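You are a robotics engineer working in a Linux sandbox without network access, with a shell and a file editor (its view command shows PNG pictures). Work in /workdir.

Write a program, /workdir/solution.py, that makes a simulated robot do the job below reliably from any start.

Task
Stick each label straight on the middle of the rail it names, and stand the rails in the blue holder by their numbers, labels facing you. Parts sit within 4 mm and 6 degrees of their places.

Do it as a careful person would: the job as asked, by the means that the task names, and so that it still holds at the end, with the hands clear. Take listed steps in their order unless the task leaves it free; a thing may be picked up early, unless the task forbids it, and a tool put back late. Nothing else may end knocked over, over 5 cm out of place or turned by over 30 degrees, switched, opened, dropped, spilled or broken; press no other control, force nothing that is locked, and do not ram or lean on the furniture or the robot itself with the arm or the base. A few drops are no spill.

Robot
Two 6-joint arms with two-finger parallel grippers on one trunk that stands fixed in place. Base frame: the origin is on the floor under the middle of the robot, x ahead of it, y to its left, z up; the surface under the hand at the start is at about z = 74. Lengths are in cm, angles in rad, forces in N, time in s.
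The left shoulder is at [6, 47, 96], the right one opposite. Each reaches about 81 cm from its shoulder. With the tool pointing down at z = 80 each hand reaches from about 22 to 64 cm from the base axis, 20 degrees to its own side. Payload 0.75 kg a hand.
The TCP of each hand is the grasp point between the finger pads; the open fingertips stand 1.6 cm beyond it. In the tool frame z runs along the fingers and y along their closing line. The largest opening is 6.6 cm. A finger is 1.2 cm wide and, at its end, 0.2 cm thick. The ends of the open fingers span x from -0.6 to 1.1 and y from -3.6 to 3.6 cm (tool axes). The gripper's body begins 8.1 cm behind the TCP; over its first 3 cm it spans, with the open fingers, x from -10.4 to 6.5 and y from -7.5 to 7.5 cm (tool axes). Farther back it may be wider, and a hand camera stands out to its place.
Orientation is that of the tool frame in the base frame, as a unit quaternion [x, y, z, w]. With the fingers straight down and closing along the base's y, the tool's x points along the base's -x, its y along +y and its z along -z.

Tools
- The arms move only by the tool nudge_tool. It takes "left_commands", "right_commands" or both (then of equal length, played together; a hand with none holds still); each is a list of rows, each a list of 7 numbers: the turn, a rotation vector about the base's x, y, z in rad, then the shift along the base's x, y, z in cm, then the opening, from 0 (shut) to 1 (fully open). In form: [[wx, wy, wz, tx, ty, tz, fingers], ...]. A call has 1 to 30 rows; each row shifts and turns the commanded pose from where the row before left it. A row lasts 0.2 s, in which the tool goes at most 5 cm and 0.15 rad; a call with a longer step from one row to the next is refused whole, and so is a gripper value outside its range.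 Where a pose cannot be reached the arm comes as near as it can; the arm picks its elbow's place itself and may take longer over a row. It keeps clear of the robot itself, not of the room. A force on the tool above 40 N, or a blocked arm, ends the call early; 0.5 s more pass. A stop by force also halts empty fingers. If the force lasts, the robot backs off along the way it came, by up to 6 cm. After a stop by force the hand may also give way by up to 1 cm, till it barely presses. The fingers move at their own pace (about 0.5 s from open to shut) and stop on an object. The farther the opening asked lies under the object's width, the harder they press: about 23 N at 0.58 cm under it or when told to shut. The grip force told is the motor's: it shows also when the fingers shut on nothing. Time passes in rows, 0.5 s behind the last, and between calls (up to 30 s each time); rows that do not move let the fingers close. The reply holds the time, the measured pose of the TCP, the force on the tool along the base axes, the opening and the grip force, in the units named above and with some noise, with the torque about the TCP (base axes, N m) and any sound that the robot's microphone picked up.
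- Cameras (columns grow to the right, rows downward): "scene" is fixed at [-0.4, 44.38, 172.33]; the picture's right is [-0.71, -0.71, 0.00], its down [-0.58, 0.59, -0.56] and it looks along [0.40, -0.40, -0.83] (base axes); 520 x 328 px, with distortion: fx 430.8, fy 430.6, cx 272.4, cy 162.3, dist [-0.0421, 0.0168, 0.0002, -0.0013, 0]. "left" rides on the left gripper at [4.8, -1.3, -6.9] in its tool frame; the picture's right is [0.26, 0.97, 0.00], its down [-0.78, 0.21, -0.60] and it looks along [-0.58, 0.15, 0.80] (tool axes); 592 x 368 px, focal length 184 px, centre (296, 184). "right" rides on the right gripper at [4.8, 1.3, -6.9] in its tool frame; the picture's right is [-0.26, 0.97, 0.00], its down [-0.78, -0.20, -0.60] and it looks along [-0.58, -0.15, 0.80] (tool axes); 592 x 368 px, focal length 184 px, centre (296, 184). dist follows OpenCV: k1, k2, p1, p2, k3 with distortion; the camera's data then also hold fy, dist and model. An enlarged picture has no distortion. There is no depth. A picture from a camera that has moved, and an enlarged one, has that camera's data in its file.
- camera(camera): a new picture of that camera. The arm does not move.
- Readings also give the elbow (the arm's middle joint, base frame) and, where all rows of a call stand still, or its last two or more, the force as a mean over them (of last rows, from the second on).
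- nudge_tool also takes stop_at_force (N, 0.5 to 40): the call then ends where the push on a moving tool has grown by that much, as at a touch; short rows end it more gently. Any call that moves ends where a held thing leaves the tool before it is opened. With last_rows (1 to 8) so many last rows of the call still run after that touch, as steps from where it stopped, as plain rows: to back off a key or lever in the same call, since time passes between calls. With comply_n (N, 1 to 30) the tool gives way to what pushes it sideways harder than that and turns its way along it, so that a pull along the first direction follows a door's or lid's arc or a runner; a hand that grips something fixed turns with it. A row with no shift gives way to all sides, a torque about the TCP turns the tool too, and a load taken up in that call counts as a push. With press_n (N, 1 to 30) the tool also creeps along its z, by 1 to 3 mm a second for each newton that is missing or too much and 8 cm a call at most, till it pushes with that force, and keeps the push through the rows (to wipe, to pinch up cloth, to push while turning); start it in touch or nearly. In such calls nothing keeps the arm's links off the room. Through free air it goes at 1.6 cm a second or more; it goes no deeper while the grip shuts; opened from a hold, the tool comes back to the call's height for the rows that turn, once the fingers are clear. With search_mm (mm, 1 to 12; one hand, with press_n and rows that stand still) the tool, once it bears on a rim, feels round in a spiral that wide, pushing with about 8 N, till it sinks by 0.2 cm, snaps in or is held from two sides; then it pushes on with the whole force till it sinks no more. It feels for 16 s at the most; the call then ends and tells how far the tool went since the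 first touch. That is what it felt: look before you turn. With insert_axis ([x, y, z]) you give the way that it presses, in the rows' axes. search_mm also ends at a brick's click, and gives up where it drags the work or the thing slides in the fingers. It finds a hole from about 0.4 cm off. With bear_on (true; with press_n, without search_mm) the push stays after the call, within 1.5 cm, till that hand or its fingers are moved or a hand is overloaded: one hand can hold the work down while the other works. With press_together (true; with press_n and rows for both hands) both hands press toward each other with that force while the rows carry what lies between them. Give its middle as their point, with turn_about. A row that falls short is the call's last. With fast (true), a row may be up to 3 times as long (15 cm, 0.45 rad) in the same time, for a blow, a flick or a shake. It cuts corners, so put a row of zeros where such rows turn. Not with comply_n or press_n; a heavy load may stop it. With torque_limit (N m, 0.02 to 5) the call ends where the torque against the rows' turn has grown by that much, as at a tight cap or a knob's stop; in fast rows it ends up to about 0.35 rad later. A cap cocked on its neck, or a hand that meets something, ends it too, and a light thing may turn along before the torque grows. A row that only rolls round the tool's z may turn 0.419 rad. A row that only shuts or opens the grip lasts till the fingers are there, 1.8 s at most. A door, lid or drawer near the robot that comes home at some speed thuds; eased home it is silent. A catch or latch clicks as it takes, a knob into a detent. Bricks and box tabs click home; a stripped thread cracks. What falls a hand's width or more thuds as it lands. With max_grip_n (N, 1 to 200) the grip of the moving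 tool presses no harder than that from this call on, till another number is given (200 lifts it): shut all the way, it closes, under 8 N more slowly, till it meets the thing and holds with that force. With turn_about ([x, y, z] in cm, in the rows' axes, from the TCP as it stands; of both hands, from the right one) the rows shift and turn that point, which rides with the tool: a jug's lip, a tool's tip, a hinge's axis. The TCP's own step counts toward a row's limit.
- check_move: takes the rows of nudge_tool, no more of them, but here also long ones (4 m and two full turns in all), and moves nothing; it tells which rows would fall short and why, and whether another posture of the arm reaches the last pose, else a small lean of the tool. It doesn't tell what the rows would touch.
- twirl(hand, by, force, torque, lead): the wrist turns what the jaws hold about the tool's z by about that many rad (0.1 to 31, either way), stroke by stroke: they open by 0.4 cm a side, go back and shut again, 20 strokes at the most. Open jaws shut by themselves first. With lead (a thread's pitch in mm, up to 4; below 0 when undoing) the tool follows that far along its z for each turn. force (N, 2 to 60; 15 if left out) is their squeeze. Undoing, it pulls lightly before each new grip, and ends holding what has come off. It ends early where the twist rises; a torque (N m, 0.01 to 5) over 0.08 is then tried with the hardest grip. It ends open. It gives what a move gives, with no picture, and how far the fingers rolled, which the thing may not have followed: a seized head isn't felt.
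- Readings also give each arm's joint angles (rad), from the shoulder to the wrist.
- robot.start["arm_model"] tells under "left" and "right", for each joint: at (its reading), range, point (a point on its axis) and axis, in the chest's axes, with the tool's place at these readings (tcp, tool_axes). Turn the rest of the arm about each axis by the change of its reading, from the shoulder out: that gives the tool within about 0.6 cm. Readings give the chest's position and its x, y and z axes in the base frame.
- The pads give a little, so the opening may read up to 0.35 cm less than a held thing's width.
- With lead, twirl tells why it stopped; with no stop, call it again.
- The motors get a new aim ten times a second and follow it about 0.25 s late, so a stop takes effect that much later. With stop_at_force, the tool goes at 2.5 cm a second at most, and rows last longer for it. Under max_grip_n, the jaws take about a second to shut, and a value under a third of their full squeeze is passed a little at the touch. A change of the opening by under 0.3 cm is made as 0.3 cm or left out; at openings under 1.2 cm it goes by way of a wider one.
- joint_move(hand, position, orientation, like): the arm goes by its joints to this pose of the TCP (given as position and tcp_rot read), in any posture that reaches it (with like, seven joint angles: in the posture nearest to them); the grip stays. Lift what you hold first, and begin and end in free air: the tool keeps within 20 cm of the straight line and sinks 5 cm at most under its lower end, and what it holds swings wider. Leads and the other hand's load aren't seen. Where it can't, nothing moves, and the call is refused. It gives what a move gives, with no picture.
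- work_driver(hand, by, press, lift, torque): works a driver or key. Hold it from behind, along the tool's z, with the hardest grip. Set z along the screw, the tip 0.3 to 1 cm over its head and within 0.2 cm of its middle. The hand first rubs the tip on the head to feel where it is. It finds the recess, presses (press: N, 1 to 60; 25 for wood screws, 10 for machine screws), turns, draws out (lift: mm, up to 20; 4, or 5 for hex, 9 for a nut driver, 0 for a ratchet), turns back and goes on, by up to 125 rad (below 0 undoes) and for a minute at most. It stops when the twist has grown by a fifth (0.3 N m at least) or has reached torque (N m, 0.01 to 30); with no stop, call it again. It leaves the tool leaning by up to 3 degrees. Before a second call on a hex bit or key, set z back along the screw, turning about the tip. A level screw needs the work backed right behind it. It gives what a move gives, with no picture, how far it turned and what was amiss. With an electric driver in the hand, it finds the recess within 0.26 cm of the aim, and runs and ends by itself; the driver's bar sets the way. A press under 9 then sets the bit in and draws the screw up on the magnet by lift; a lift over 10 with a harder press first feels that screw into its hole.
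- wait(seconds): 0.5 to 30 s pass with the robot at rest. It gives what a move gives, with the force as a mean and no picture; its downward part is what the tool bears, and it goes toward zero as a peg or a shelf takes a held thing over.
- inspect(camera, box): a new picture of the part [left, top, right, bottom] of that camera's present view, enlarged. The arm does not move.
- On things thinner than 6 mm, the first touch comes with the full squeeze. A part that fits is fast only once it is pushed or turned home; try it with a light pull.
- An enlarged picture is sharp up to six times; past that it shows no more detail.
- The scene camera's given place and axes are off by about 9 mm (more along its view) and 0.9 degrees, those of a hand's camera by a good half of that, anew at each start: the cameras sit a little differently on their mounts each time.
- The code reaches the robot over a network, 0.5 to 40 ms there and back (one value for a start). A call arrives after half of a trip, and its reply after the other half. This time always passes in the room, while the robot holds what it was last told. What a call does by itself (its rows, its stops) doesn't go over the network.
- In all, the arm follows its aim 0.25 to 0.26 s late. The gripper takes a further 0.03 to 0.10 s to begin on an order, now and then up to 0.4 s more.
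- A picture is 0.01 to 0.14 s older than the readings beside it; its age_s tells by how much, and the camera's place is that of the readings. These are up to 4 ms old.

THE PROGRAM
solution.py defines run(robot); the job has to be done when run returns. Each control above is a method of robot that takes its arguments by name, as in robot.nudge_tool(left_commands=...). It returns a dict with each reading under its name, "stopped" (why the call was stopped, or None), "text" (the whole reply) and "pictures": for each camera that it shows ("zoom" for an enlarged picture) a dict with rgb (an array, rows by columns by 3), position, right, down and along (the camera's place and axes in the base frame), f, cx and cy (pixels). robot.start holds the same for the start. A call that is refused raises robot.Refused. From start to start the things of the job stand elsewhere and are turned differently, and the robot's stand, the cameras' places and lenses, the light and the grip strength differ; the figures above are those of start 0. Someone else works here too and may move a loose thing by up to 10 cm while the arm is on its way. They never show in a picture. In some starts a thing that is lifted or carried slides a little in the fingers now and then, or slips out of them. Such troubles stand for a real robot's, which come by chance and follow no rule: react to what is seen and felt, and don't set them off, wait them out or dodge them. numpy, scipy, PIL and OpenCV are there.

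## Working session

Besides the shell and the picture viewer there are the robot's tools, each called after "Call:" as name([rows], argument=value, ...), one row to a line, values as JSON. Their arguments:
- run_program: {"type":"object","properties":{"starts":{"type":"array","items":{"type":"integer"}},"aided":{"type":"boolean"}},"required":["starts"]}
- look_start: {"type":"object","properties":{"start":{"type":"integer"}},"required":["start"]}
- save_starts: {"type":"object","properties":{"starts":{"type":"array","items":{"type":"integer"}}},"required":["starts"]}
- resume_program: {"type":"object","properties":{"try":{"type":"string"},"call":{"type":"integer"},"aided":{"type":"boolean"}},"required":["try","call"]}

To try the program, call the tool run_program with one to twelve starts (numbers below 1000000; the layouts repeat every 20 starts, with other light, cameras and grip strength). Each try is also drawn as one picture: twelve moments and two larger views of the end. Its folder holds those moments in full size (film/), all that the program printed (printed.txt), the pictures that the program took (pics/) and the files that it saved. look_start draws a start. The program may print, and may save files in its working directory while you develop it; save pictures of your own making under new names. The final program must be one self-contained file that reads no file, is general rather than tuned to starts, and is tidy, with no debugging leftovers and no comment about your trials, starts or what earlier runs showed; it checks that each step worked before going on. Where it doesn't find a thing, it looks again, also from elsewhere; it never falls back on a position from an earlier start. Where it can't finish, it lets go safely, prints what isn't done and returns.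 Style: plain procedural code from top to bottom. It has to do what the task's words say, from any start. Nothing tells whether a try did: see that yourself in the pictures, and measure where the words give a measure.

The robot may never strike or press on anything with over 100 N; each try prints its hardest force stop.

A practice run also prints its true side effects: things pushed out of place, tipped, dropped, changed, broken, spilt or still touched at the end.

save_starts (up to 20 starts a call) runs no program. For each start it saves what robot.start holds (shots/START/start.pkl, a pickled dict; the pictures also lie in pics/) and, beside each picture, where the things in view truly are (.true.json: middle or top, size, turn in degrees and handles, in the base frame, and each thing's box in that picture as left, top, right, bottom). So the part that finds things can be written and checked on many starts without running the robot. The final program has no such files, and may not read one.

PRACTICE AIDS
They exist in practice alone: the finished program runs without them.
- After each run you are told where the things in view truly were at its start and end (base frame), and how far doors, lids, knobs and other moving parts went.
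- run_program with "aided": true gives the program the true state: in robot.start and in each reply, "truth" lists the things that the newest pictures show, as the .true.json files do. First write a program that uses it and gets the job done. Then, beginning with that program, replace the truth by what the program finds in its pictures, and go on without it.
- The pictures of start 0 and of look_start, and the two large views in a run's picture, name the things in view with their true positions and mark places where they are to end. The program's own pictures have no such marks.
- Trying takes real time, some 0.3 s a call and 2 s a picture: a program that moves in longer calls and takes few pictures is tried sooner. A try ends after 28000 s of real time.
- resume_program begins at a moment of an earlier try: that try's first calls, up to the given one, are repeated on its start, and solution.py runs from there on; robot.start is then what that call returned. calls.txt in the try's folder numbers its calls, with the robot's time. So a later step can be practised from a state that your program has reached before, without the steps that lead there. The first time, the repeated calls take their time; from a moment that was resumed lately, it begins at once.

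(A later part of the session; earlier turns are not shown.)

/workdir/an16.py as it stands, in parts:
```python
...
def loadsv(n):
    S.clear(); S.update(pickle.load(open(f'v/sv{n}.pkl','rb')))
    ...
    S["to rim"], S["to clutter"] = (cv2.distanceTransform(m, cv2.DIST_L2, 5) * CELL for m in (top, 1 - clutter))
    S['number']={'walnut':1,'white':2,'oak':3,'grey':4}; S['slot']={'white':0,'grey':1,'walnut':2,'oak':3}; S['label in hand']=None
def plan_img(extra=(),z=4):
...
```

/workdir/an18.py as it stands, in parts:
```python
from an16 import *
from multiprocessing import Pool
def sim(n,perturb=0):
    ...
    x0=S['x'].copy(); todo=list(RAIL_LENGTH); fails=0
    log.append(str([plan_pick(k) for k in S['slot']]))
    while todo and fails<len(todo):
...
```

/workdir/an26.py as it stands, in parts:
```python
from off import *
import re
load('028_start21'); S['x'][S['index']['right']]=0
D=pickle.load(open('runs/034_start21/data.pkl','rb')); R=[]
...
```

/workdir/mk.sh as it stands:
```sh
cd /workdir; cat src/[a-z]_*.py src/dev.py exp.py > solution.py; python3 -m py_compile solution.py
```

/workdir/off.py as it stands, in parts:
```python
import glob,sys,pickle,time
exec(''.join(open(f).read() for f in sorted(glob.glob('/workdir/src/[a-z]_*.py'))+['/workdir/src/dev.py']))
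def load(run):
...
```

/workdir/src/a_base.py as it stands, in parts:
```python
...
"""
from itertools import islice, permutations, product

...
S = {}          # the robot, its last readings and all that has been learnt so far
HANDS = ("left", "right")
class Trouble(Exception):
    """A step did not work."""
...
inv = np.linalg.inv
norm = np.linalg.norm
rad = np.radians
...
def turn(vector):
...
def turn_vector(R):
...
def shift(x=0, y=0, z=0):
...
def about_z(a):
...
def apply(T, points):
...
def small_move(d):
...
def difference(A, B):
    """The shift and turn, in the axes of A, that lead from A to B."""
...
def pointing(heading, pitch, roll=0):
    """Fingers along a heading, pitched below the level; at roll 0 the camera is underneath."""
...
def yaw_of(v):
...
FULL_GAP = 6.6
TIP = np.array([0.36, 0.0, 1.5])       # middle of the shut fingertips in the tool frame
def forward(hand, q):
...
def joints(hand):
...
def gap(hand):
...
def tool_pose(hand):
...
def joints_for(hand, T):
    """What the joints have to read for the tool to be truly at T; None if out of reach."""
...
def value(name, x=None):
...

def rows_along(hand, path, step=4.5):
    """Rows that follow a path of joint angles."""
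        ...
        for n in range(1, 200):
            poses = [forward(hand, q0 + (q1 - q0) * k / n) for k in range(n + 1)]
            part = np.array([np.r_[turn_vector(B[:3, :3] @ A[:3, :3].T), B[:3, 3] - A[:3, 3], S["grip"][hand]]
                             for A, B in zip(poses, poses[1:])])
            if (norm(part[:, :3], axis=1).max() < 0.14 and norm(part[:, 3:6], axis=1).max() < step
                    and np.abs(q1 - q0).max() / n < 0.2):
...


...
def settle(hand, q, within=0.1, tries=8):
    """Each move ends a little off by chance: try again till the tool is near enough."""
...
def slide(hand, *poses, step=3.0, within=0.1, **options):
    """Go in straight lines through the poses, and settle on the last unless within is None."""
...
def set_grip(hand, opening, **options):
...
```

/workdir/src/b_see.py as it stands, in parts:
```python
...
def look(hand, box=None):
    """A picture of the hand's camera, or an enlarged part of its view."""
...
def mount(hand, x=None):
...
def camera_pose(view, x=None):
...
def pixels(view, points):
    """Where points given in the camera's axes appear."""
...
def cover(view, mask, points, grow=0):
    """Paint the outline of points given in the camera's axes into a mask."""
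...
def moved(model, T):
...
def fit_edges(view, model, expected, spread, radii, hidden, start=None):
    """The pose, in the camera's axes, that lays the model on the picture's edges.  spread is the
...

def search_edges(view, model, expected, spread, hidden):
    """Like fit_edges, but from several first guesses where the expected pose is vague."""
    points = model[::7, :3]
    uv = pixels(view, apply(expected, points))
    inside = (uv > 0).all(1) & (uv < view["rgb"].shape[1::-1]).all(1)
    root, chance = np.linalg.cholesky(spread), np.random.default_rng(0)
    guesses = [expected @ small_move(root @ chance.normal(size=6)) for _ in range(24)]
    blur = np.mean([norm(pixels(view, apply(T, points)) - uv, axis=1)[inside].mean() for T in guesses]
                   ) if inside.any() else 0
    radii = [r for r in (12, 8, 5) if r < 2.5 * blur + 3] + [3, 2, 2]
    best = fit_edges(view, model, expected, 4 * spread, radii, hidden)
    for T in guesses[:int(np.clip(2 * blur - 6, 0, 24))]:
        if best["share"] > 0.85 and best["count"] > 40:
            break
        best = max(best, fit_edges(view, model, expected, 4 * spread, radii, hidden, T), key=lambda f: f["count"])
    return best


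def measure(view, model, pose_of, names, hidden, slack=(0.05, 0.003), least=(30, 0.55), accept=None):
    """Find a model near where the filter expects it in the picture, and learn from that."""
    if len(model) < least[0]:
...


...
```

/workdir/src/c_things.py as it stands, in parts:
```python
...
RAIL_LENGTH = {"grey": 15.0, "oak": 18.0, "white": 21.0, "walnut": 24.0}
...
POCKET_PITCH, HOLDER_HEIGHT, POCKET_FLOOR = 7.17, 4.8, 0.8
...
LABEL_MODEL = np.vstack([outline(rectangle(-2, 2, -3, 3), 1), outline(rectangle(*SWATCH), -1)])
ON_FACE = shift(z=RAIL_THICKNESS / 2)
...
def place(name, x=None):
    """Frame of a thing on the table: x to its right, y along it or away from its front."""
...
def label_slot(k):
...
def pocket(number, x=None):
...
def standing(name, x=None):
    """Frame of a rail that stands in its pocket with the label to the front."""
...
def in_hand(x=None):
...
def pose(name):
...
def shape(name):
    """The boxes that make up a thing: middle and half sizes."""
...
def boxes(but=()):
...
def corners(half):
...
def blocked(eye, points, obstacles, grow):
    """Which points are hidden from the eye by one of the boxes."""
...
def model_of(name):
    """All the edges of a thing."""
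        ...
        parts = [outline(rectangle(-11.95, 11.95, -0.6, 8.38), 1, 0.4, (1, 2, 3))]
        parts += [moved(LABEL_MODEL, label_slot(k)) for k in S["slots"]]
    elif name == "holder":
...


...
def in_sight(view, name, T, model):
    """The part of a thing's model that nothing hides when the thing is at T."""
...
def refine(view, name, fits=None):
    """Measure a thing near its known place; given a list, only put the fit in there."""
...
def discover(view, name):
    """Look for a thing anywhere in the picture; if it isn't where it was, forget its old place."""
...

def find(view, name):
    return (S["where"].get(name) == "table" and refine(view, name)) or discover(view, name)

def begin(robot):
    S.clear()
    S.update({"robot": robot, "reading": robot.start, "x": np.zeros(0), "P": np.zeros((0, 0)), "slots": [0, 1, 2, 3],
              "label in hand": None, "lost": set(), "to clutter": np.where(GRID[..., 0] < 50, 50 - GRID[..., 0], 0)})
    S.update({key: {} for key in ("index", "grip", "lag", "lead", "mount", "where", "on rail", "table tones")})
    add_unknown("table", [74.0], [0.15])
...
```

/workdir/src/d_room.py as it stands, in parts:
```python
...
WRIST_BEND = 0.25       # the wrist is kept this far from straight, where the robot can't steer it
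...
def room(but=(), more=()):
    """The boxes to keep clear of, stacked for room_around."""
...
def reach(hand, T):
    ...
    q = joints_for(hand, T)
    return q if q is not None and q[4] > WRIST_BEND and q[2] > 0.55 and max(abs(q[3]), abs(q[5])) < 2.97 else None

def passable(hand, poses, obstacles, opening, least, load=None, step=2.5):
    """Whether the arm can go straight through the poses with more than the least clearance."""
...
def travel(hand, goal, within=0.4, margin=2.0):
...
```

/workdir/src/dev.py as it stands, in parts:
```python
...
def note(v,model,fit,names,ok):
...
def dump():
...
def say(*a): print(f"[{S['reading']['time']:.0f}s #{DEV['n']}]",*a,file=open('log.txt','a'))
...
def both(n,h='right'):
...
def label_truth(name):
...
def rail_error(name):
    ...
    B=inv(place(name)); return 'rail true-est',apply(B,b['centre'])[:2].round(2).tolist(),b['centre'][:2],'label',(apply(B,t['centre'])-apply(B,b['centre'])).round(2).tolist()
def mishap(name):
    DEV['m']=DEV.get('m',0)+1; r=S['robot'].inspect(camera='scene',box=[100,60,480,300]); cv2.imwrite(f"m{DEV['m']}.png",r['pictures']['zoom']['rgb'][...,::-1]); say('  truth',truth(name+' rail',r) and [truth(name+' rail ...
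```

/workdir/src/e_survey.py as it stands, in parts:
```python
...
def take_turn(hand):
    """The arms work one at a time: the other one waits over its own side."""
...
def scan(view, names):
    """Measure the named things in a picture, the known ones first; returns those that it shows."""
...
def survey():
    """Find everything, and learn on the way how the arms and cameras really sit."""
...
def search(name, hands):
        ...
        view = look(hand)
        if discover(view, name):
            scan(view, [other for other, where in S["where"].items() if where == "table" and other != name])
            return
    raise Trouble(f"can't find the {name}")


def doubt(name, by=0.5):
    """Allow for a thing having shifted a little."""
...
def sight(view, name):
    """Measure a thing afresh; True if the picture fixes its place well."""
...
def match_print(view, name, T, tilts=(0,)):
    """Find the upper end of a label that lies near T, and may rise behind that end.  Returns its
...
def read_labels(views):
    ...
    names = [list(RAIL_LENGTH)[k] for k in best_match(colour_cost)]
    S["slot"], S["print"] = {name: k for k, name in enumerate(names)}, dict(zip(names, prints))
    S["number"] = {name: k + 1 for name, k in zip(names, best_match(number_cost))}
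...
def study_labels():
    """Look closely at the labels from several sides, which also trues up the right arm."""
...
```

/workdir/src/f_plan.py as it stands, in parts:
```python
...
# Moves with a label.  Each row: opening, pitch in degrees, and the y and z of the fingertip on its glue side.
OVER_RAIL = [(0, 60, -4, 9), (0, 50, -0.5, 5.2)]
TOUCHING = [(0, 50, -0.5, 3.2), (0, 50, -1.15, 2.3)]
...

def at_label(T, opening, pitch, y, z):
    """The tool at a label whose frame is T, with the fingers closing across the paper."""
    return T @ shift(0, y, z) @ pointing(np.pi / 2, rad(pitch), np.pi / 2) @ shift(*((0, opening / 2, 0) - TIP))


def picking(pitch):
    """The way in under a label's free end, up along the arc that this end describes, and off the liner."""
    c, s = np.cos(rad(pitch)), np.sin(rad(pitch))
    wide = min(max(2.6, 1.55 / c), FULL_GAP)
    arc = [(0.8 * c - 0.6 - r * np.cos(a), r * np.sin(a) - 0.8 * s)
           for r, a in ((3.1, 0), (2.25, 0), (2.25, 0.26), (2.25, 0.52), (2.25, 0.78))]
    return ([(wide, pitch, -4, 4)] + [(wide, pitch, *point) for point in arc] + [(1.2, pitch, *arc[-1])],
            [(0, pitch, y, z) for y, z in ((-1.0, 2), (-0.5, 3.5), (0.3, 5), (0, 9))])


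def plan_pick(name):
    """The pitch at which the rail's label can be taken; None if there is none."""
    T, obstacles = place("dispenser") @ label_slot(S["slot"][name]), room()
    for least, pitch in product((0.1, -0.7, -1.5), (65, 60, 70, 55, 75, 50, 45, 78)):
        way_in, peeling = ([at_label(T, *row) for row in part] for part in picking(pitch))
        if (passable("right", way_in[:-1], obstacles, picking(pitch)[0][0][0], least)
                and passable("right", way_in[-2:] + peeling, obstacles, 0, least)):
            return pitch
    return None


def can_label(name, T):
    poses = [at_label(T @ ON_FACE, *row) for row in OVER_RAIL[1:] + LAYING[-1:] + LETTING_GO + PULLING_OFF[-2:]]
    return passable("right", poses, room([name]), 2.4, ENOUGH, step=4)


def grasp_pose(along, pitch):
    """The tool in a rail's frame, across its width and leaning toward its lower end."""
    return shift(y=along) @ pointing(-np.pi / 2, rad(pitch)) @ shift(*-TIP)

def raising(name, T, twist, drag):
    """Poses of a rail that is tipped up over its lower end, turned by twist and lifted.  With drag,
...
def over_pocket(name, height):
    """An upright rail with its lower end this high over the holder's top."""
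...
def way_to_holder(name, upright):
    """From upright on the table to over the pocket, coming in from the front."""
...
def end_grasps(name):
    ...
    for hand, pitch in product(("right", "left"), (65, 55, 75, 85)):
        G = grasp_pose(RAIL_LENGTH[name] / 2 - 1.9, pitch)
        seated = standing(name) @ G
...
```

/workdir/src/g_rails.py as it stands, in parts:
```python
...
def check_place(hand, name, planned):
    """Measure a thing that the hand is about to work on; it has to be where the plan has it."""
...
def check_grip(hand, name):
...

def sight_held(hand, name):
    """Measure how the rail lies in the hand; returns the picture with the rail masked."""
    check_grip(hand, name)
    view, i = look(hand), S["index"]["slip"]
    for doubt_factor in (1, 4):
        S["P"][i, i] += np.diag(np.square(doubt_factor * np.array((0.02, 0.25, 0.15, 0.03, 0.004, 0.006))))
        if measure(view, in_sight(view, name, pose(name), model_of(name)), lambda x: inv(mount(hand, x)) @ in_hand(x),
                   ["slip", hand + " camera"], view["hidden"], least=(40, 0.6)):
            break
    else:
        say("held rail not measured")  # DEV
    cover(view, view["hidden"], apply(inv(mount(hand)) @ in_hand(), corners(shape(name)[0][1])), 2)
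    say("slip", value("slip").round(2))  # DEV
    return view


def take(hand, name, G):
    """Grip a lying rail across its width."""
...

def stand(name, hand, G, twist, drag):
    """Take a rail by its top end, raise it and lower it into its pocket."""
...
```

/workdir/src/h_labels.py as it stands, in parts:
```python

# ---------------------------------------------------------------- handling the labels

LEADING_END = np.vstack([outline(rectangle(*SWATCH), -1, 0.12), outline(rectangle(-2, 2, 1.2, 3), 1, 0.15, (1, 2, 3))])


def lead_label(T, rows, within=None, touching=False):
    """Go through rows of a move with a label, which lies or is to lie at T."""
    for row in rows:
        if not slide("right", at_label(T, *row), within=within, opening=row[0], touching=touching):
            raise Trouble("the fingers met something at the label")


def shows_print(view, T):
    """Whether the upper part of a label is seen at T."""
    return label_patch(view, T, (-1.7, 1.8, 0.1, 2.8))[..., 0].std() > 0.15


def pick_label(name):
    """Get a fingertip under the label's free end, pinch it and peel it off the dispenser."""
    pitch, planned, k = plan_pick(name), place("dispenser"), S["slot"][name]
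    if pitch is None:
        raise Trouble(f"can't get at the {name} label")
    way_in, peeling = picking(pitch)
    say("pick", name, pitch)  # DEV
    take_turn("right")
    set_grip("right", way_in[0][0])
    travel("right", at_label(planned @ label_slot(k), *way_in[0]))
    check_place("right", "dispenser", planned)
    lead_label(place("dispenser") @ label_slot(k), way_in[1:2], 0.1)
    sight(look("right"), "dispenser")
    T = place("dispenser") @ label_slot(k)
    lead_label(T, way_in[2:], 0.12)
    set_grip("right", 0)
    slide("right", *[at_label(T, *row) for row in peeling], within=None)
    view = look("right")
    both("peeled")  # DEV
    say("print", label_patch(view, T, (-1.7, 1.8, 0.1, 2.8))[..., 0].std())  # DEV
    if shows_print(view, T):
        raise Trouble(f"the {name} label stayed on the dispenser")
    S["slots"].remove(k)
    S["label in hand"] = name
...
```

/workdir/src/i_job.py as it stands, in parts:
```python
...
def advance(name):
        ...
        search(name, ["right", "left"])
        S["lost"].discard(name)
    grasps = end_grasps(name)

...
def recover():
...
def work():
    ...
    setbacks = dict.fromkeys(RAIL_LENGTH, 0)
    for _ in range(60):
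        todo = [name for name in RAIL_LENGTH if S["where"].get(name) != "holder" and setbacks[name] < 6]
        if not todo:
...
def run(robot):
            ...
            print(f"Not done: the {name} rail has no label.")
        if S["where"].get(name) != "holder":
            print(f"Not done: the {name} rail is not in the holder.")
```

```bash
cd /workdir && cat > ed.py <<'E'
def sub(f,a,b):
    f='/workdir/src/'+f+'.py'; s=open(f).read(); assert s.count(a)==1,(f,a,s.count(a)); open(f,'w').write(s.replace(a,b))
def cut(f,a,b,new):
    f='/workdir/src/'+f+'.py'; s=open(f).read(); i=s.index(a); j=s.index(b,i) if b else len(s); open(f,'w').write(s[:i]+new+s[j:])
E
python3 - <<'E'
from ed import *
sub('a_base','from itertools','import re\nfrom itertools')
sub('a_base','''def rows_along(hand, path, step=4.5):''','''def rows_through(hand, path):
    poses = [forward(hand, q) for q in path]
    return np.array([np.r_[turn_vector(B[:3, :3] @ A[:3, :3].T), B[:3, 3] - A[:3, 3], S["grip"][hand]]
                     for A, B in zip(poses, poses[1:])])


def shortfall(hand, poses):
    """By how much the robot would fall short of the poses in order to keep clear of itself."""
    path = [joints_for(hand, T) for T in poses]
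    if any(q is None for q in path):
        return np.inf
    rows = rows_through(hand, [*np.linspace(joints(hand), path[0], 9), *path[1:]])
    text = S["robot"].check_move(**{hand + "_commands": rows.tolist()})["text"]
    return max((float(cm) for row, cm in re.findall(r"row (\\d+): [^;]*; short by ([\\d.]+)", text) if int(row) >= 8),
               default=0)


def rows_along(hand, path, step=4.5):''')
sub('a_base','''            poses = [forward(hand, q0 + (q1 - q0) * k / n) for k in range(n + 1)]
            part = np.array([np.r_[turn_vector(B[:3, :3] @ A[:3, :3].T), B[:3, 3] - A[:3, 3], S["grip"][hand]]
                             for A, B in zip(poses, poses[1:])])
''','''            part = rows_through(hand, np.linspace(q0, q1, n + 1))
''')
sub('c_things','moved(LABEL_MODEL, label_slot(k)) for k in S["slots"]]','moved(LABEL_MODEL, T) for T in S["on liner"].values()]')
sub('c_things','''"P": np.zeros((0, 0)), "slots": [0, 1, 2, 3],
              "label in hand": None, "lost": set(), "to clutter"''','''"P": np.zeros((0, 0)),
              "on liner": {k: label_slot(k) for k in range(4)}, "label in hand": None, "lost": set(),
              "to clutter"''')
sub('e_survey','''    S["slot"], S["print"] = {name: k for k, name in enumerate(names)}, dict(zip(names, prints))''','''    S["on liner"], S["print"] = {name: label_slot(k) for k, name in enumerate(names)}, dict(zip(names, prints))''')
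sub('d_room','q[4] > WRIST_BEND and q[2] > 0.55 and max(abs(q[3]), abs(q[5])) < 2.97 else None','q[4] > WRIST_BEND and 0.55 < q[2] < 2.86 and abs(q[[3, 5]]).max() < 2.97 else None')
cut('f_plan','OVER_RAIL = [','\n\ndef at_label','''OVER_RAIL = [(0, 60, -4, 9), (0, 50, -0.5, 5.2), (0, 50, -0.5, 3.2)]
LAYING = [(0, 50, -1.15, 2.3), (0, 50, -1.38, 1.35), (0, 50, -1.7, 0.5)]
LETTING_GO = [(1.6, 68, -2.25, 0.45), (2.4, 85, -2.6, 0.45), (3.0, 100, -2.9, 0.8)]
PULLING_OFF = [(3.0, 100, -2.9, 0.25), (4.4, 100, -4.3, 0.5), (4.4, 100, -4.3, 3)]
''')
cut('f_plan','def picking(','def can_label','''def picking(pitch):
    """The way in under a label's free end, up along the arc that this end describes, and off the liner."""
    c, s = np.cos(rad(pitch)), np.sin(rad(pitch))
    wide = min(max(2.6, 1.55 / c), FULL_GAP)
    under = min(0.8, wide * c - 0.5)
    arc = [(under * c - 0.6 - r * np.cos(a), r * np.sin(a) - under * s)
           for r, a in ((3.0, 0), (2.25, 0), (2.25, 0.26), (2.25, 0.52), (2.25, 0.78))]
    return ([(wide, pitch, -3.6, 4.5)] + [(wide, pitch, *point) for point in arc] + [(1.2, pitch, *arc[-1])],
            [(0, pitch, y, z) for y, z in ((-1.0, 2), (-0.5, 3.5), (0.3, 5), (0, 9))])


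def plan_pick(name):
    """The pitch at which the rail's label can be taken; None if there is none."""
    T, obstacles, short = place("dispenser") @ S["on liner"][name], room(), {}
    for least, pitch in product((0.1, -0.7, -1.5), (65, 60, 70, 55, 75, 50, 45, 80)):
        way_in, peeling = ([at_label(T, *row) for row in part] for part in picking(pitch))
        if (pitch not in short and passable("right", way_in[:-1], obstacles, picking(pitch)[0][0][0], least)
                and passable("right", way_in[-2:] + peeling, obstacles, 0, least)):
            short[pitch] = shortfall("right", [shift(x=-0.3) @ G for G in way_in])
            if short[pitch] == 0:
                break
    say("short", short)  # DEV
    return min(short, key=short.get, default=None)


''')
sub('f_plan','OVER_RAIL[1:] + LAYING[-1:] + LETTING_GO + PULLING_OFF[-2:]]','OVER_RAIL[1:2] + LAYING[-1:] + LETTING_GO + PULLING_OFF[1:]]')
open('src/h_labels.py','w').write('''

# ---------------------------------------------------------------- handling the labels

ON_TARGET = (0.18, 0.18, rad(2.5))      # how near its goal a label is steered: across, along and in its turn
TOLERANCE = (0.4, 0.4, rad(6))


def lead_label(T, rows, within=None, touching=False):
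    """Go through rows of a move with a label, which lies or is to lie at T."""
    for row in rows:
        if not slide("right", at_label(T, *row), within=within, opening=row[0], touching=touching):
            raise Trouble("the fingers met something at the label")


def label_frame(off):
    """The frame of a label whose upper end is off its goal by x, y and a turn."""
    return shift(off[0], off[1] + 3) @ about_z(off[2]) @ shift(y=-3)


def errors(T):
    return np.array([T[0, 3], T[1, 3], yaw_of(T[:2, 0])])


def pick_label(name):
    """Get a fingertip under the label's free end, pinch it and peel it off the dispenser."""
    take_turn("right")
    pitch, planned, slot = plan_pick(name), place("dispenser"), S["on liner"][name]
    if pitch is None:
        raise Trouble(f"can't get at the {name} label")
    way_in, peeling = picking(pitch)
    say("pick", name, pitch)  # DEV
    set_grip("right", way_in[0][0])
    travel("right", at_label(planned @ slot, *way_in[0]))
    check_place("right", "dispenser", planned)
    lead_label(place("dispenser") @ slot, way_in[1:2], 0.12)
    check_place("right", "dispenser", place("dispenser"))
    T = place("dispenser") @ slot
    lead_label(T, way_in[2:], 0.12)
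    set_grip("right", 0)
    slide("right", *[at_label(T, *row) for row in peeling], within=None)
    view = look("right")
    both("peeled")  # DEV
    sight(view, "dispenser")
    off = match_print(view, name, place("dispenser") @ slot)
    if off is not None:
        S["on liner"][name] = slot @ label_frame(off)
        raise Trouble(f"the {name} label stayed on the dispenser")
    del S["on liner"][name]
    S["label in hand"] = name


def sight_label(name, tilts=(0,)):
    """Measure a rail and the label on it; returns the label's frame on the rail's face, or None."""
    view = look("right")
    bare = dict(view, hidden=view["hidden"].copy())
    cover(bare, bare["hidden"], apply(inv(camera_pose(view)) @ place(name) @ ON_FACE, corners((2.3, 3.5, 0))))
    off = match_print(view, name, place(name) @ ON_FACE, tilts) if sight(bare, name) else None
    say("tip", apply(inv(place(name) @ ON_FACE) @ tool_pose("right"), TIP - (0, gap("right") / 2, 0)).round(2), rail_error(name))  # DEV
    return None if off is None else label_frame(off)


def over_rail(name):
    """Bring the label over the middle of its rail, with its far end just touching."""
    lead_label(place(name) @ ON_FACE, OVER_RAIL[1:2], 0.2)
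    check_place("right", name, place(name))
    lead_label(place(name) @ ON_FACE, OVER_RAIL[2:])


def lay_label(name):
    """Steer the held label's far end to its goal while it only touches, and lower the rest in stages;
    lift it again where it has gone astray.  Returns the frame on the rail that the moves refer to."""
    aim, goal, stage = np.eye(4), shift(y=0.05), 0
    over_rail(name)
    for attempt in range(24):
        lead_label(place(name) @ ON_FACE @ aim, [LAYING[stage]], 0.1)
        seen = sight_label(name, (0.05, 0.2, 0.35))
        if seen is None:
            lead_label(place(name) @ ON_FACE @ aim, LAYING[:stage][::-1])
            if attempt > 12:
                break
            over_rail(name)
            stage = 0
        elif (abs(errors(inv(goal) @ seen)) < np.multiply(ON_TARGET, 0.8 + 0.25 * stage + attempt / 30)).all():
            stage += 1
            if stage == len(LAYING):
                return aim
        elif stage:
            lead_label(place(name) @ ON_FACE @ aim, LAYING[1:stage])
            stage = 0
        else:
            held = inv(place(name) @ ON_FACE) @ tool_pose("right") @ inv(at_label(np.eye(4), *LAYING[0]))
            x, y, yaw = errors(goal @ inv(seen) @ held)
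            aim = shift(x, y) @ about_z(yaw)
    lead_label(place(name) @ ON_FACE @ aim, LAYING, 0.1)
    return aim


def stick_label(name):
    """Lay the held label on its rail, pin it with the front finger and draw the other one off its glue."""
    planned = place(name)
    take_turn("right")
    travel("right", at_label(planned @ ON_FACE, *OVER_RAIL[0]))
    check_place("right", name, planned)
    aim = lay_label(name)
    say("aim", errors(aim).round(2))  # DEV
    S["label in hand"], S["on rail"][name] = None, ON_FACE
    for row in LETTING_GO:
        lead_label(place(name) @ ON_FACE @ aim, [row])
        sight_label(name, (0, 0.1))
    both("pin")  # DEV
    T = place(name) @ ON_FACE @ aim
    lead_label(T, PULLING_OFF[:-1], touching=True)
    lead_label(T, PULLING_OFF[-1:])
    both("let go")  # DEV


def press_label(name):
    """Dab the label down all over, and measure where it sits."""
    S["on rail"][name] = ON_FACE @ seen if (seen := sight_label(name)) is not None else ON_FACE
    T = place(name) @ S["on rail"][name]
    for opening, x in ((4.4, -1.1), (4.4, 1.1), (1.4, 1.1), (1.4, -1.1)):
        lead_label(T @ shift(x), [(opening, 90, -opening / 2, z) for z in (0.8, -0.3)], touching=True)
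        slide("right", shift(z=1.3) @ tool_pose("right"), within=None)
    lead_label(T, [(FULL_GAP, 90, -FULL_GAP / 2, 4)])
    seen = sight_label(name)
    both("done")  # DEV
    if seen is not None:
        S["on rail"][name] = ON_FACE @ seen
        say("LABEL", name, errors(seen).round(2))  # DEV
    label_truth(name)  # DEV
''')
E
cat > exp.py <<'E'
def run(robot):
    try:
        begin(robot); survey(); study_labels()
        for name in RAIL_LENGTH:
            for k in range(5):
                if name in S['on rail']: break
                try: advance(name)
                except Trouble as t: say('SETBACK',t); recover()
            if name in('grey','oak','white'):
                for k in range(4):
                    if S['where'][name]=='holder': break
                    try: advance(name)
                    except Trouble as t: say('SETBACK',t); recover()
    finally: dump()
E
cat > exp.py <<'E'
job=run
def run(robot):
    try: job(robot)
    finally: dump()
E
bash mk.sh
```

```text
(no output)
```

```bash
cd /workdir && grep -E "#(13[6-9]|14[0-3])\]" runs/028_start20/log.txt | cut -c1-110 | grep -v slip; grep -E "#(8[0-6])\]" runs/028_start23/log.txt | cut -c1-110 | grep -v slip;  grep -E "#(149|15[0-2])\]" runs/028_start22/log.txt | cut -c1-110 | grep -v slip; d=runs/028_start20; python3 tools_montage.py v/m1.png 2 1.3 $d/138.jpg $d/139.jpg $d/141.jpg $d/143.jpg
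```

```text
[864s #137] True [-0.147  5.703  0.033 -0.006  0.004  0.003]
[866s #137] h 1.2 [ 39.9    2.59 103.16] [0.7, 4.6, 0.3] gap 5.43 33.1  
[866s #138] True [-0.08   5.228 -0.075  0.001  0.    -0.003]
[867s #138] h 0.5 [ 39.86   2.59 102.45] [-0.3, 1.1, 1.0] gap 5.43 32.4  
[867s #139] True [-0.166  4.513 -0.032  0.001  0.003 -0.009]
[868s #139] h -0.6 [ 39.91   2.48 101.22] [0.2, 1.9, 1.9] gap 5.43 32.8  
[868s #140] True [ 0.088  3.279 -0.08  -0.002 -0.001  0.003]
[869s #140] h -2 [39.83  2.54 99.73] [0.5, 0.3, 1.2] gap 5.43 32.7  
[869s #141] True [ 0.024  1.776 -0.015 -0.002  0.002  0.002]
[870s #141] h -3.3 [39.98  2.55 99.56] [-0.9, 0.7, 7.9] gap 5.43 32.4  
[870s #142] True [ 0.005  1.761 -0.218 -0.009  0.007  0.003]
[871s #142] h -4.05 [39.85  2.56 99.37] [0.4, 2.4, 13.5] gap 5.43 33.2  
[871s #143] [-0.132  1.385 -0.148 -0.004  0.    -0.006]
[422s #80] held rail not measured
[422s #80] True [ 0.119  6.016 -0.049 -0.004  0.002  0.007]
[426s #80] h 1.2 [ 50.51 -26.66  96.55] [-1.5, -1.4, -2.1] gap 5.43 32.8  
[426s #81] held rail not measured
[426s #81] True [-0.103  5.094  0.076 -0.002  0.003 -0.003]
[427s #81] h 0.5 [ 50.52 -26.77  96.01] [0.9, 0.3, 1.9] gap 5.43 33.2  
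[427s #82] held rail not measured
[427s #82] True [ 0.013  4.573  0.023  0.002  0.003 -0.001]
[429s #82] h -0.6 [ 50.63 -26.7   95.29] [0.5, 0.6, 5.3] gap 5.43 33.5  
[429s #83] held rail not measured
[429s #83] True [-0.048  3.843 -0.155  0.014  0.007 -0.001]
[430s #83] h -2 [ 50.84 -26.63  95.17] [-1.4, -0.9, 16.7] gap 5.43 32.9  
[430s #84] held rail not measured
[430s #84] True [-0.115  3.792 -0.603  0.045  0.001 -0.001]
[432s #84] h -3.3 [ 51.03 -26.67  93.02] [1.2, 1.4, 18.9] gap 5.45 32.8  
[432s #85] held rail not measured
[432s #85] True [-0.092  1.608 -0.631  0.022 -0.003 -0.004]
[433s #85] h -4.05 [ 50.68 -26.6   91.4 ] [3.5, 2.0, 18.5] gap 5.47 33.0  
[433s #86] held rail not measured
[433s #86] [-0.174 -0.044 -0.142  0.004  0.    -0.005]
[437s #86] carry white left [36. -9.]
[894s #150] True [-0.091  6.006  0.091 -0.003  0.003  0.002]
[898s #150] h 1.2 [ 44.51 -12.23 102.74] [-0.8, -2.0, -2.5] gap 5.44 32.5  
[898s #151] True [-0.003  5.345  0.007  0.003 -0.     0.003]
[902s #151] h 0.5 [ 44.49 -12.2  101.79] [-2.2, -5.1, -0.5] gap 5.44 32.9  
[902s #152] True [-0.078  4.384  0.058 -0.001 -0.003 -0.002]
[903s #152] h -0.6 [ 44.6  -12.08 101.25] [-1.0, 0.5, 2.4] gap 5.44 33.1  
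```

View /workdir/v/m1.png

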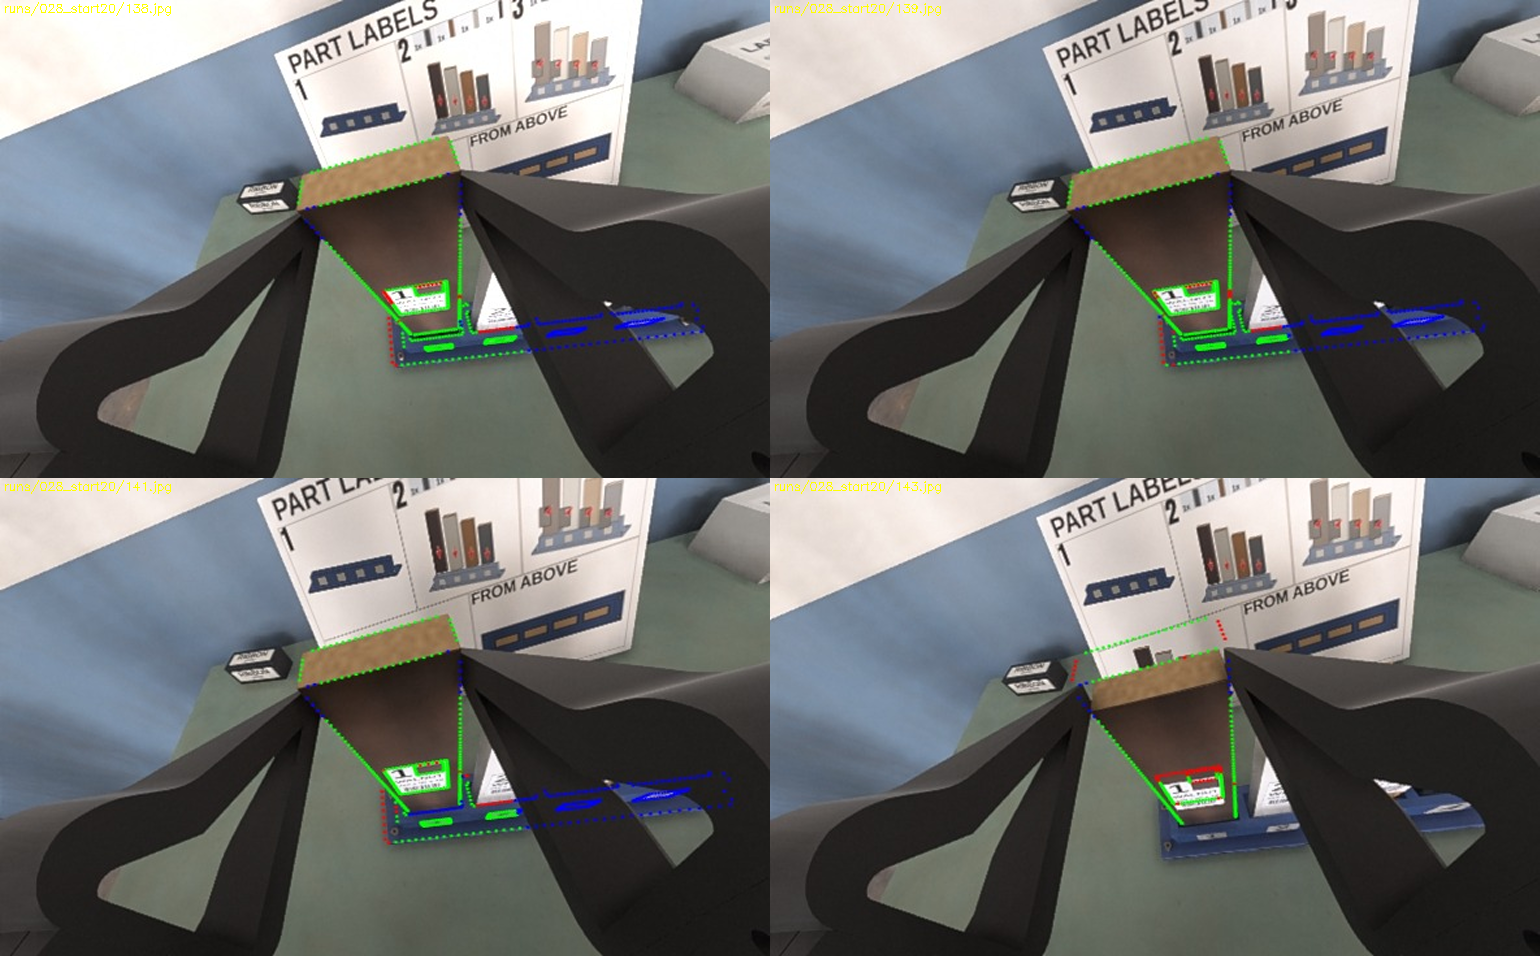

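```bash
cd /workdir && for s in 20 21 22 23; do grep slip runs/028_start$s/notes.txt | awk '{printf "%s:%s%s/%s ",$1,($3=="NO"?"NO":""),$4,$5}'; echo; echo; done
```

```text
037:196/0.84 038:207/0.89 039:224/0.97 040:221/0.95 041:200/0.95 042:192/0.93 043:191/0.96 044:189/0.96 050:82/1.00 051:81/1.00 069:154/0.62 070:220/0.88 071:221/0.88 072:216/0.86 073:198/0.87 074:191/0.86 075:185/0.86 076:183/0.87 079:87/1.00 083:87/1.00 084:87/1.00 102:189/0.87 103:198/0.92 104:198/0.91 105:199/0.92 106:176/0.90 107:174/0.92 108:166/0.92 109:164/0.92 114:97/1.00 115:91/0.93 136:252/0.90 137:259/0.93 138:258/0.92 139:263/0.94 140:249/0.97 141:245/0.98 142:168/0.67 143:193/0.77 

025:69/0.93 026:72/0.97 045:211/0.91 046:224/0.96 047:224/0.96 048:222/0.95 049:204/0.97 050:200/0.97 051:197/0.98 052:193/0.98 055:82/1.00 056:80/0.99 069:91/1.00 070:93/1.00 074:88/1.00 079:110/1.00 080:104/0.94 

027:51/0.73 028:68/0.94 045:215/0.92 046:227/0.97 047:225/0.97 048:227/0.97 049:200/0.94 050:203/0.98 051:197/0.98 052:194/0.98 055:83/1.00 056:82/1.00 075:245/0.98 076:244/0.98 077:244/0.98 078:244/0.98 079:223/0.98 080:217/0.98 081:209/0.98 082:207/0.98 088:73/1.00 094:106/0.99 095:108/1.00 114:158/0.74 115:172/0.81 116:165/0.77 117:162/0.76 118:140/0.73 119:140/0.76 120:140/0.79 121:134/0.77 124:93/0.95 130:96/0.99 131:97/1.00 149:255/0.91 150:259/0.93 151:263/0.94 152:261/0.93 153:256/0.98 154:250/0.96 155:152/0.61 156:NO134/0.56 156:164/0.68 

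024:67/0.96 025:66/0.94 055:84/1.00 056:81/1.00 079:NO145/0.58 079:NO130/0.52 080:NO145/0.58 080:NO146/0.58 081:NO146/0.58 081:NO146/0.58 082:NO143/0.57 082:NO143/0.57 083:NO125/0.54 083:NO130/0.58 084:NO124/0.54 084:NO143/0.60 085:NO114/0.52 085:NO114/0.52 086:NO129/0.58 086:NO103/0.46 089:90/1.00 090:82/0.92 105:104/0.99 106:102/0.97 123:183/0.92 124:181/0.91 129:266/0.95 130:267/0.95 131:270/0.96 132:266/0.95 133:254/0.98 134:251/1.00 135:242/0.99 136:240/1.00 139:82/0.99 140:86/1.00 160:183/0.84 161:176/0.81 162:174/0.80 163:173/0.79 164:171/0.87 165:171/0.90 166:167/0.91 167:158/0.88 
```

```bash
cd /workdir && python3 - <<'E'
from ed import *
sub('f_plan','''    return shift(y=along) @ pointing(-np.pi / 2, rad(pitch)) @ shift(*-TIP)''','''    return shift(0, along, 0.45 * abs(np.cos(rad(pitch))) - 0.55) @ pointing(-np.pi / 2, rad(pitch)) @ shift(*-TIP)''')
sub('f_plan','grasp_pose(RAIL_LENGTH[name] / 2 - 1.9, pitch)','grasp_pose(RAIL_LENGTH[name] / 2 - 2.6, pitch)')
cut('b_see','def search_edges','def measure(','''def search_edges(view, model, expected, spread, hidden):
    """Like fit_edges, but from several first guesses where the expected pose is vague."""
    points = model[::7, :3]
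    uv = pixels(view, apply(expected, points))
    inside = (uv > 0).all(1) & (uv < view["rgb"].shape[1::-1]).all(1)
    root, chance = np.linalg.cholesky(spread), np.random.default_rng(0)
    guesses = [expected @ small_move(root @ chance.normal(size=6)) for _ in range(48)]
    blur = np.mean([norm(pixels(view, apply(T, points)) - uv, axis=1)[inside].mean() for T in guesses]
                   ) if inside.any() else 0
    radii = [r for r in (12, 8, 5) if r < 2.5 * blur + 3] + [3, 2, 2]
    best = fit_edges(view, model, expected, 4 * spread, radii, hidden)
    starts = [(expected, (3, 2, 2))] + [(T, radii) for T in guesses[:max(0, int(2 * blur - 6))]]
    for T, radii in starts:
        if best["share"] > 0.87 and best["count"] > 40:
            break
        best = max(best, fit_edges(view, model, expected, 4 * spread, radii, hidden, T), key=lambda f: f["count"])
    return best


''')
cut('g_rails','def sight_held','def take(','''def sight_held(hand, name):
    """Measure how the rail lies in the hand; returns the picture with the rail masked, or None."""
    check_grip(hand, name)
    view, i = look(hand), S["index"]["slip"]
    for doubt_factor, share in ((1, 0.86), (5, 0.65)):
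        S["P"][i, i] += np.diag(np.square(doubt_factor * np.array((0.02, 0.25, 0.15, 0.03, 0.004, 0.006))))
        if measure(view, in_sight(view, name, pose(name), model_of(name)), lambda x: inv(mount(hand, x)) @ in_hand(x),
                   ["slip", hand + " camera"], view["hidden"], least=(40, share)):
            cover(view, view["hidden"], apply(inv(mount(hand)) @ in_hand(), corners(shape(name)[0][1])), 2)
            say("slip", value("slip").round(2))  # DEV
            return view
    say("held rail not measured")  # DEV
    return None


''')
cut('g_rails','def stand(',None,'''def depth_in_pocket(hand, name):
    """Measure the held rail and the holder: how far the rail's lower end is under the holder's top."""
    view = sight_held(hand, name)
    if view is None:
        raise Trouble(f"can't see how the {name} rail lies in the hand")
    refine(view, "holder")
    say("end", apply(inv(over_pocket(name, 0) @ shift(y=-RAIL_LENGTH[name] / 2)) @ pose(name), (0, -RAIL_LENGTH[name] / 2, 0)).round(2), S["reading"][hand + "_ft_force"])  # DEV
    return over_pocket(name, 0)[2, 3] - pose(name)[2, 3]


def insert(hand, name):
    """Line the rail up over its pocket and lower it; where it catches on the rim, lift it and try again."""
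    for _ in range(6):
        for height in (1.2, 0.45):
            slide(hand, over_pocket(name, height) @ inv(in_hand()), step=1.0, within=0.15 * height ** 0.5)
            depth_in_pocket(hand, name)
        settle(hand, joints_for(hand, over_pocket(name, 0.45) @ inv(in_hand())))
        for depth in (0.8, 2.4, HOLDER_HEIGHT - POCKET_FLOOR):
            slide(hand, over_pocket(name, -depth) @ inv(in_hand()), step=1.0, within=None)
            if depth_in_pocket(hand, name) < 0.7 * depth - 0.15:
                break
        else:
            return
    raise Trouble(f"the {name} rail won't go into its pocket")


def stand(name, hand, G, twist, drag):
    """Take a rail by its top end, raise it and lower it into its pocket."""
    take(hand, name, G)
    poses = raising(name, place(name), twist, drag)
    S["way"] = poses + way_to_holder(name, poses[-1])
    slide(hand, *[T @ G for T in poses[1:]], step=2.0, within=None)
    depth_in_pocket(hand, name)
    slide(hand, *[T @ inv(in_hand()) for T in way_to_holder(name, poses[-1])], step=2.0, within=None)
    depth_in_pocket(hand, name)
    insert(hand, name)
    set_grip(hand, 6.3)
    S["where"][name] = "holder"
    slide(hand, tool_pose(hand) @ shift(z=-4), within=None)
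    if not is_standing(look(hand), name):
        S["lost"].add(name)
        raise Trouble(f"the {name} rail doesn't stand in its pocket")
''')
sub('c_things','''def find(view, name):''','''def is_standing(view, name):
    """Whether a rail is seen in its pocket, where it may lean a little."""
    foot = shift(y=-RAIL_LENGTH[name] / 2)
    model = moved(in_sight(view, name, standing(name), model_of(name)), inv(foot))
    eye = camera_pose(view)[:3, 3]
    model = model[~blocked(eye, apply(standing(name) @ foot, model[:, :3]), boxes([name]), 0)]
    if len(model) < 60:
        return False
    expected = inv(camera_pose(view)) @ standing(name) @ foot
    fit = search_edges(view, model, expected, np.diag(np.square((0.25, 0.2, 0.25, 0.03, 0.02, 0.015))), view["hidden"])
    off = difference(expected, fit["pose"])
    good = fit["count"] > 60 and fit["share"] > 0.65 and norm(off[:3]) < 1.2 and norm(off[3:]) < 0.17
    note(view, model, fit, ["standing"], good); say("standing", off.round(2), fit["count"], round(fit["share"], 2))  # DEV
    return good


def find(view, name):''')
sub('c_things','''    model = moved(in_sight(view, name, standing(name), model_of(name)), inv(foot))
    eye = camera_pose(view)[:3, 3]
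    model = model[~blocked(eye, apply(standing(name) @ foot, model[:, :3]), boxes([name]), 0)]
''','''    model = moved(in_sight(view, name, standing(name), model_of(name)), inv(foot))
''')
sub('e_survey','''        if discover(view, name):
            scan(view, [other for other, where in S["where"].items() if where == "table" and other != name])
            return
''','''        if discover(view, name):
            scan(view, [other for other, where in S["where"].items() if where == "table" and other != name])
            return
        if name in S["on rail"] and is_standing(view, name):
            S["where"][name] = "holder"
            return
''')
sub('i_job','''        S["lost"].discard(name)
''','''        return S["lost"].discard(name)
''')
cut('i_job','        todo = [name','        try:\n            advance','''        todo = [name for name in RAIL_LENGTH if S["where"].get(name) != "holder" or name in S["lost"]]
        name = S["label in hand"] or min(todo, key=lambda n: setbacks[n] // 3, default=None)
        if name is None or setbacks[name] == 9:
            return
''')
sub('i_job','for _ in range(60)','for _ in range(80)')
sub('i_job','''        if S["where"].get(name) != "holder":
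            print''','''        if S["where"].get(name) != "holder" or name in S["lost"]:
            print''')
sub('dev','''def mishap(name):
''','''def mishap(name):
    say('  reading',S['reading']['stopped'],[S['reading'][h+'_finger_gap'] for h in HANDS])
''')
E
bash mk.sh; export OMP_NUM_THREADS=1; sed -i "s/S\['slot'\]={'white':0,'grey':1,'walnut':2,'oak':3}/S['on liner']={n:label_slot(k) for n,k in {'white':0,'grey':1,'walnut':2,'oak':3}.items()}/" an16.py; sed -i "s/    log.append(str(\[plan_pick(k) for k in S\['slot'\]\]))/    log.append(str([plan_pick(k) for k in S['on liner']]))/; s/^from multiprocessing import Pool/from multiprocessing import Pool\nimport off; off.shortfall=lambda *a:0; off.say=lambda *a:0/" an18.py; time python3 an18.py 0 20
```

```text
0 [55, 75, 75, 70] gre:#*r0.5 oak:L#*r0.5 whi:L#*r0.5 wal:L#*r0.5  5s
1 [75, 70, 75, 75] gre:R#*r0 oak:R#*r0 whi:L#*r0.5 wal:R#*r0.5  7s
2 [70, 65, 65, 65] gre:R#*r0 oak:R#*r0 whi:LR#*r0 wal:R#*r0  9s
3 [70, 70, 65, 65] gre:R#*r0 oak:R#*r0 whi:L#*r0 wal:R#*r0  7s
4 [70, 70, 75, 70] gre:NONE oak:LR#R*r1 whi:NONE wal:Ld#*l0.5 gre:NONE whi:LR#R*l0.5 gre:NONE FAILED 48s
5 [70, 70, 70, 65] gre:R#*r0 oak:Ld#*r0.5 whi:L#*r0.5 wal:Ld#*r0.5  6s
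6 [70, 70, 65, 65] gre:R#*r0 oak:L#*r0 whi:L#*r0.5 wal:R#*r0.5  7s
7 [65, 65, 65, 65] gre:R#*r0 oak:R#*r0 whi:L#*r0 wal:R#*r0  8s
8 [75, 75, 70, 65] gre:#*r0 oak:L#*r0 whi:L#*r0.5 wal:L#*r0.5  4s
9 [65, 70, 70, 65] gre:R#*r0 oak:R#*r0 whi:L#*r0.5 wal:R#*r0.5  8s
10 [70, 70, 70, 70] gre:R#*r0 oak:Ld#*r0 whi:L#*r0.5 wal:L#*r0.5  7s
11 [70, 65, 65, 65] gre:R#*r0 oak:R#*r0 whi:L#R*r0.5 wal:R#*r0.5  13s
12 [65, 65, 70, 70] gre:R#*r0 oak:L#*r0 whi:L#*r0.5 wal:L#*r0.5  6s
13 [65, 65, 65, 65] gre:R#*r0 oak:L#*r0 whi:L#*r0 wal:R#*r0.5  7s
14 [70, 70, 65, 65] gre:R#*r0 oak:L#*r0 whi:L#*r0 wal:L#*r0  6s
15 [65, 65, 65, 65] gre:R#*r0.5 oak:L#*r0 whi:L#*r0 wal:L#*r0  6s
16 [70, 75, 70, 65] gre:R#*r1 oak:L#*r0 whi:L#*r0.5 wal:L#*r0.5  6s
17 [65, 65, 65, 65] gre:#*r0 oak:R#*r0 whi:L#*r0 wal:R#*r0  6s
18 [65, 70, 70, 65] gre:R#*r0 oak:R#*r0 whi:LR#*r0 wal:R#*r0  10s
19 [65, 65, 65, 65] gre:R#*r0 oak:R#*r0 whi:L#*r0 wal:R#*r0  8s
real	1m33.390s
user	3m1.817s
sys	0m0.095s
```

```bash
cd /workdir && ls && wc -l src/*.py && cat mk.sh exp.py lg.sh
```

```text
__pycache__
an1.py
an10.py
an11.py
an12.py
an13.py
an14.py
an15.py
an16.py
an17.py
an18.py
an19.py
an2.py
an20.py
an21.py
an22.py
an23.py
an24.py
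an25.py
an26.py
an3.py
an4.py
an5.py
an6.py
an7.py
an8.py
an9.py
cal17.pkl
ed.py
exp.py
fing.pkl
fitfk.py
last.sh
lg.sh
lib0.py
mk.sh
obs.pkl
off.py
pics
runs
shots
solution.py
src
src_old
src_old2
start0
tools_montage.py
v
vis0.py
  309 src/a_base.py
  188 src/b_see.py
  274 src/c_things.py
  136 src/d_room.py
   56 src/dev.py
  200 src/e_survey.py
  167 src/f_plan.py
  120 src/g_rails.py
  131 src/h_labels.py
   96 src/i_job.py
 1677 total
cd /workdir; cat src/[a-z]_*.py src/dev.py exp.py > solution.py; python3 -m py_compile solution.py
job=run
def run(robot):
    try: job(robot)
    finally: dump()
d=$(ls -d runs/* | tail -1); python3 - $d <<'P'
import sys,re
out=[]
for l in open(sys.argv[1]+'/log.txt'):
    l=re.sub(r"\('rail true-est'.*'label',",'',l.rstrip()); t,r=l.split(']',1); r=re.sub(r' +',' ',r)
    if out and out[-1][0]==t.split('#')[1]: out[-1][1]+=' |'+r
    else: out.append([t.split('#')[1],r])
for n,r in out: print('#'+n,r[:230])
P
cat $d/printed.txt | head -20
```

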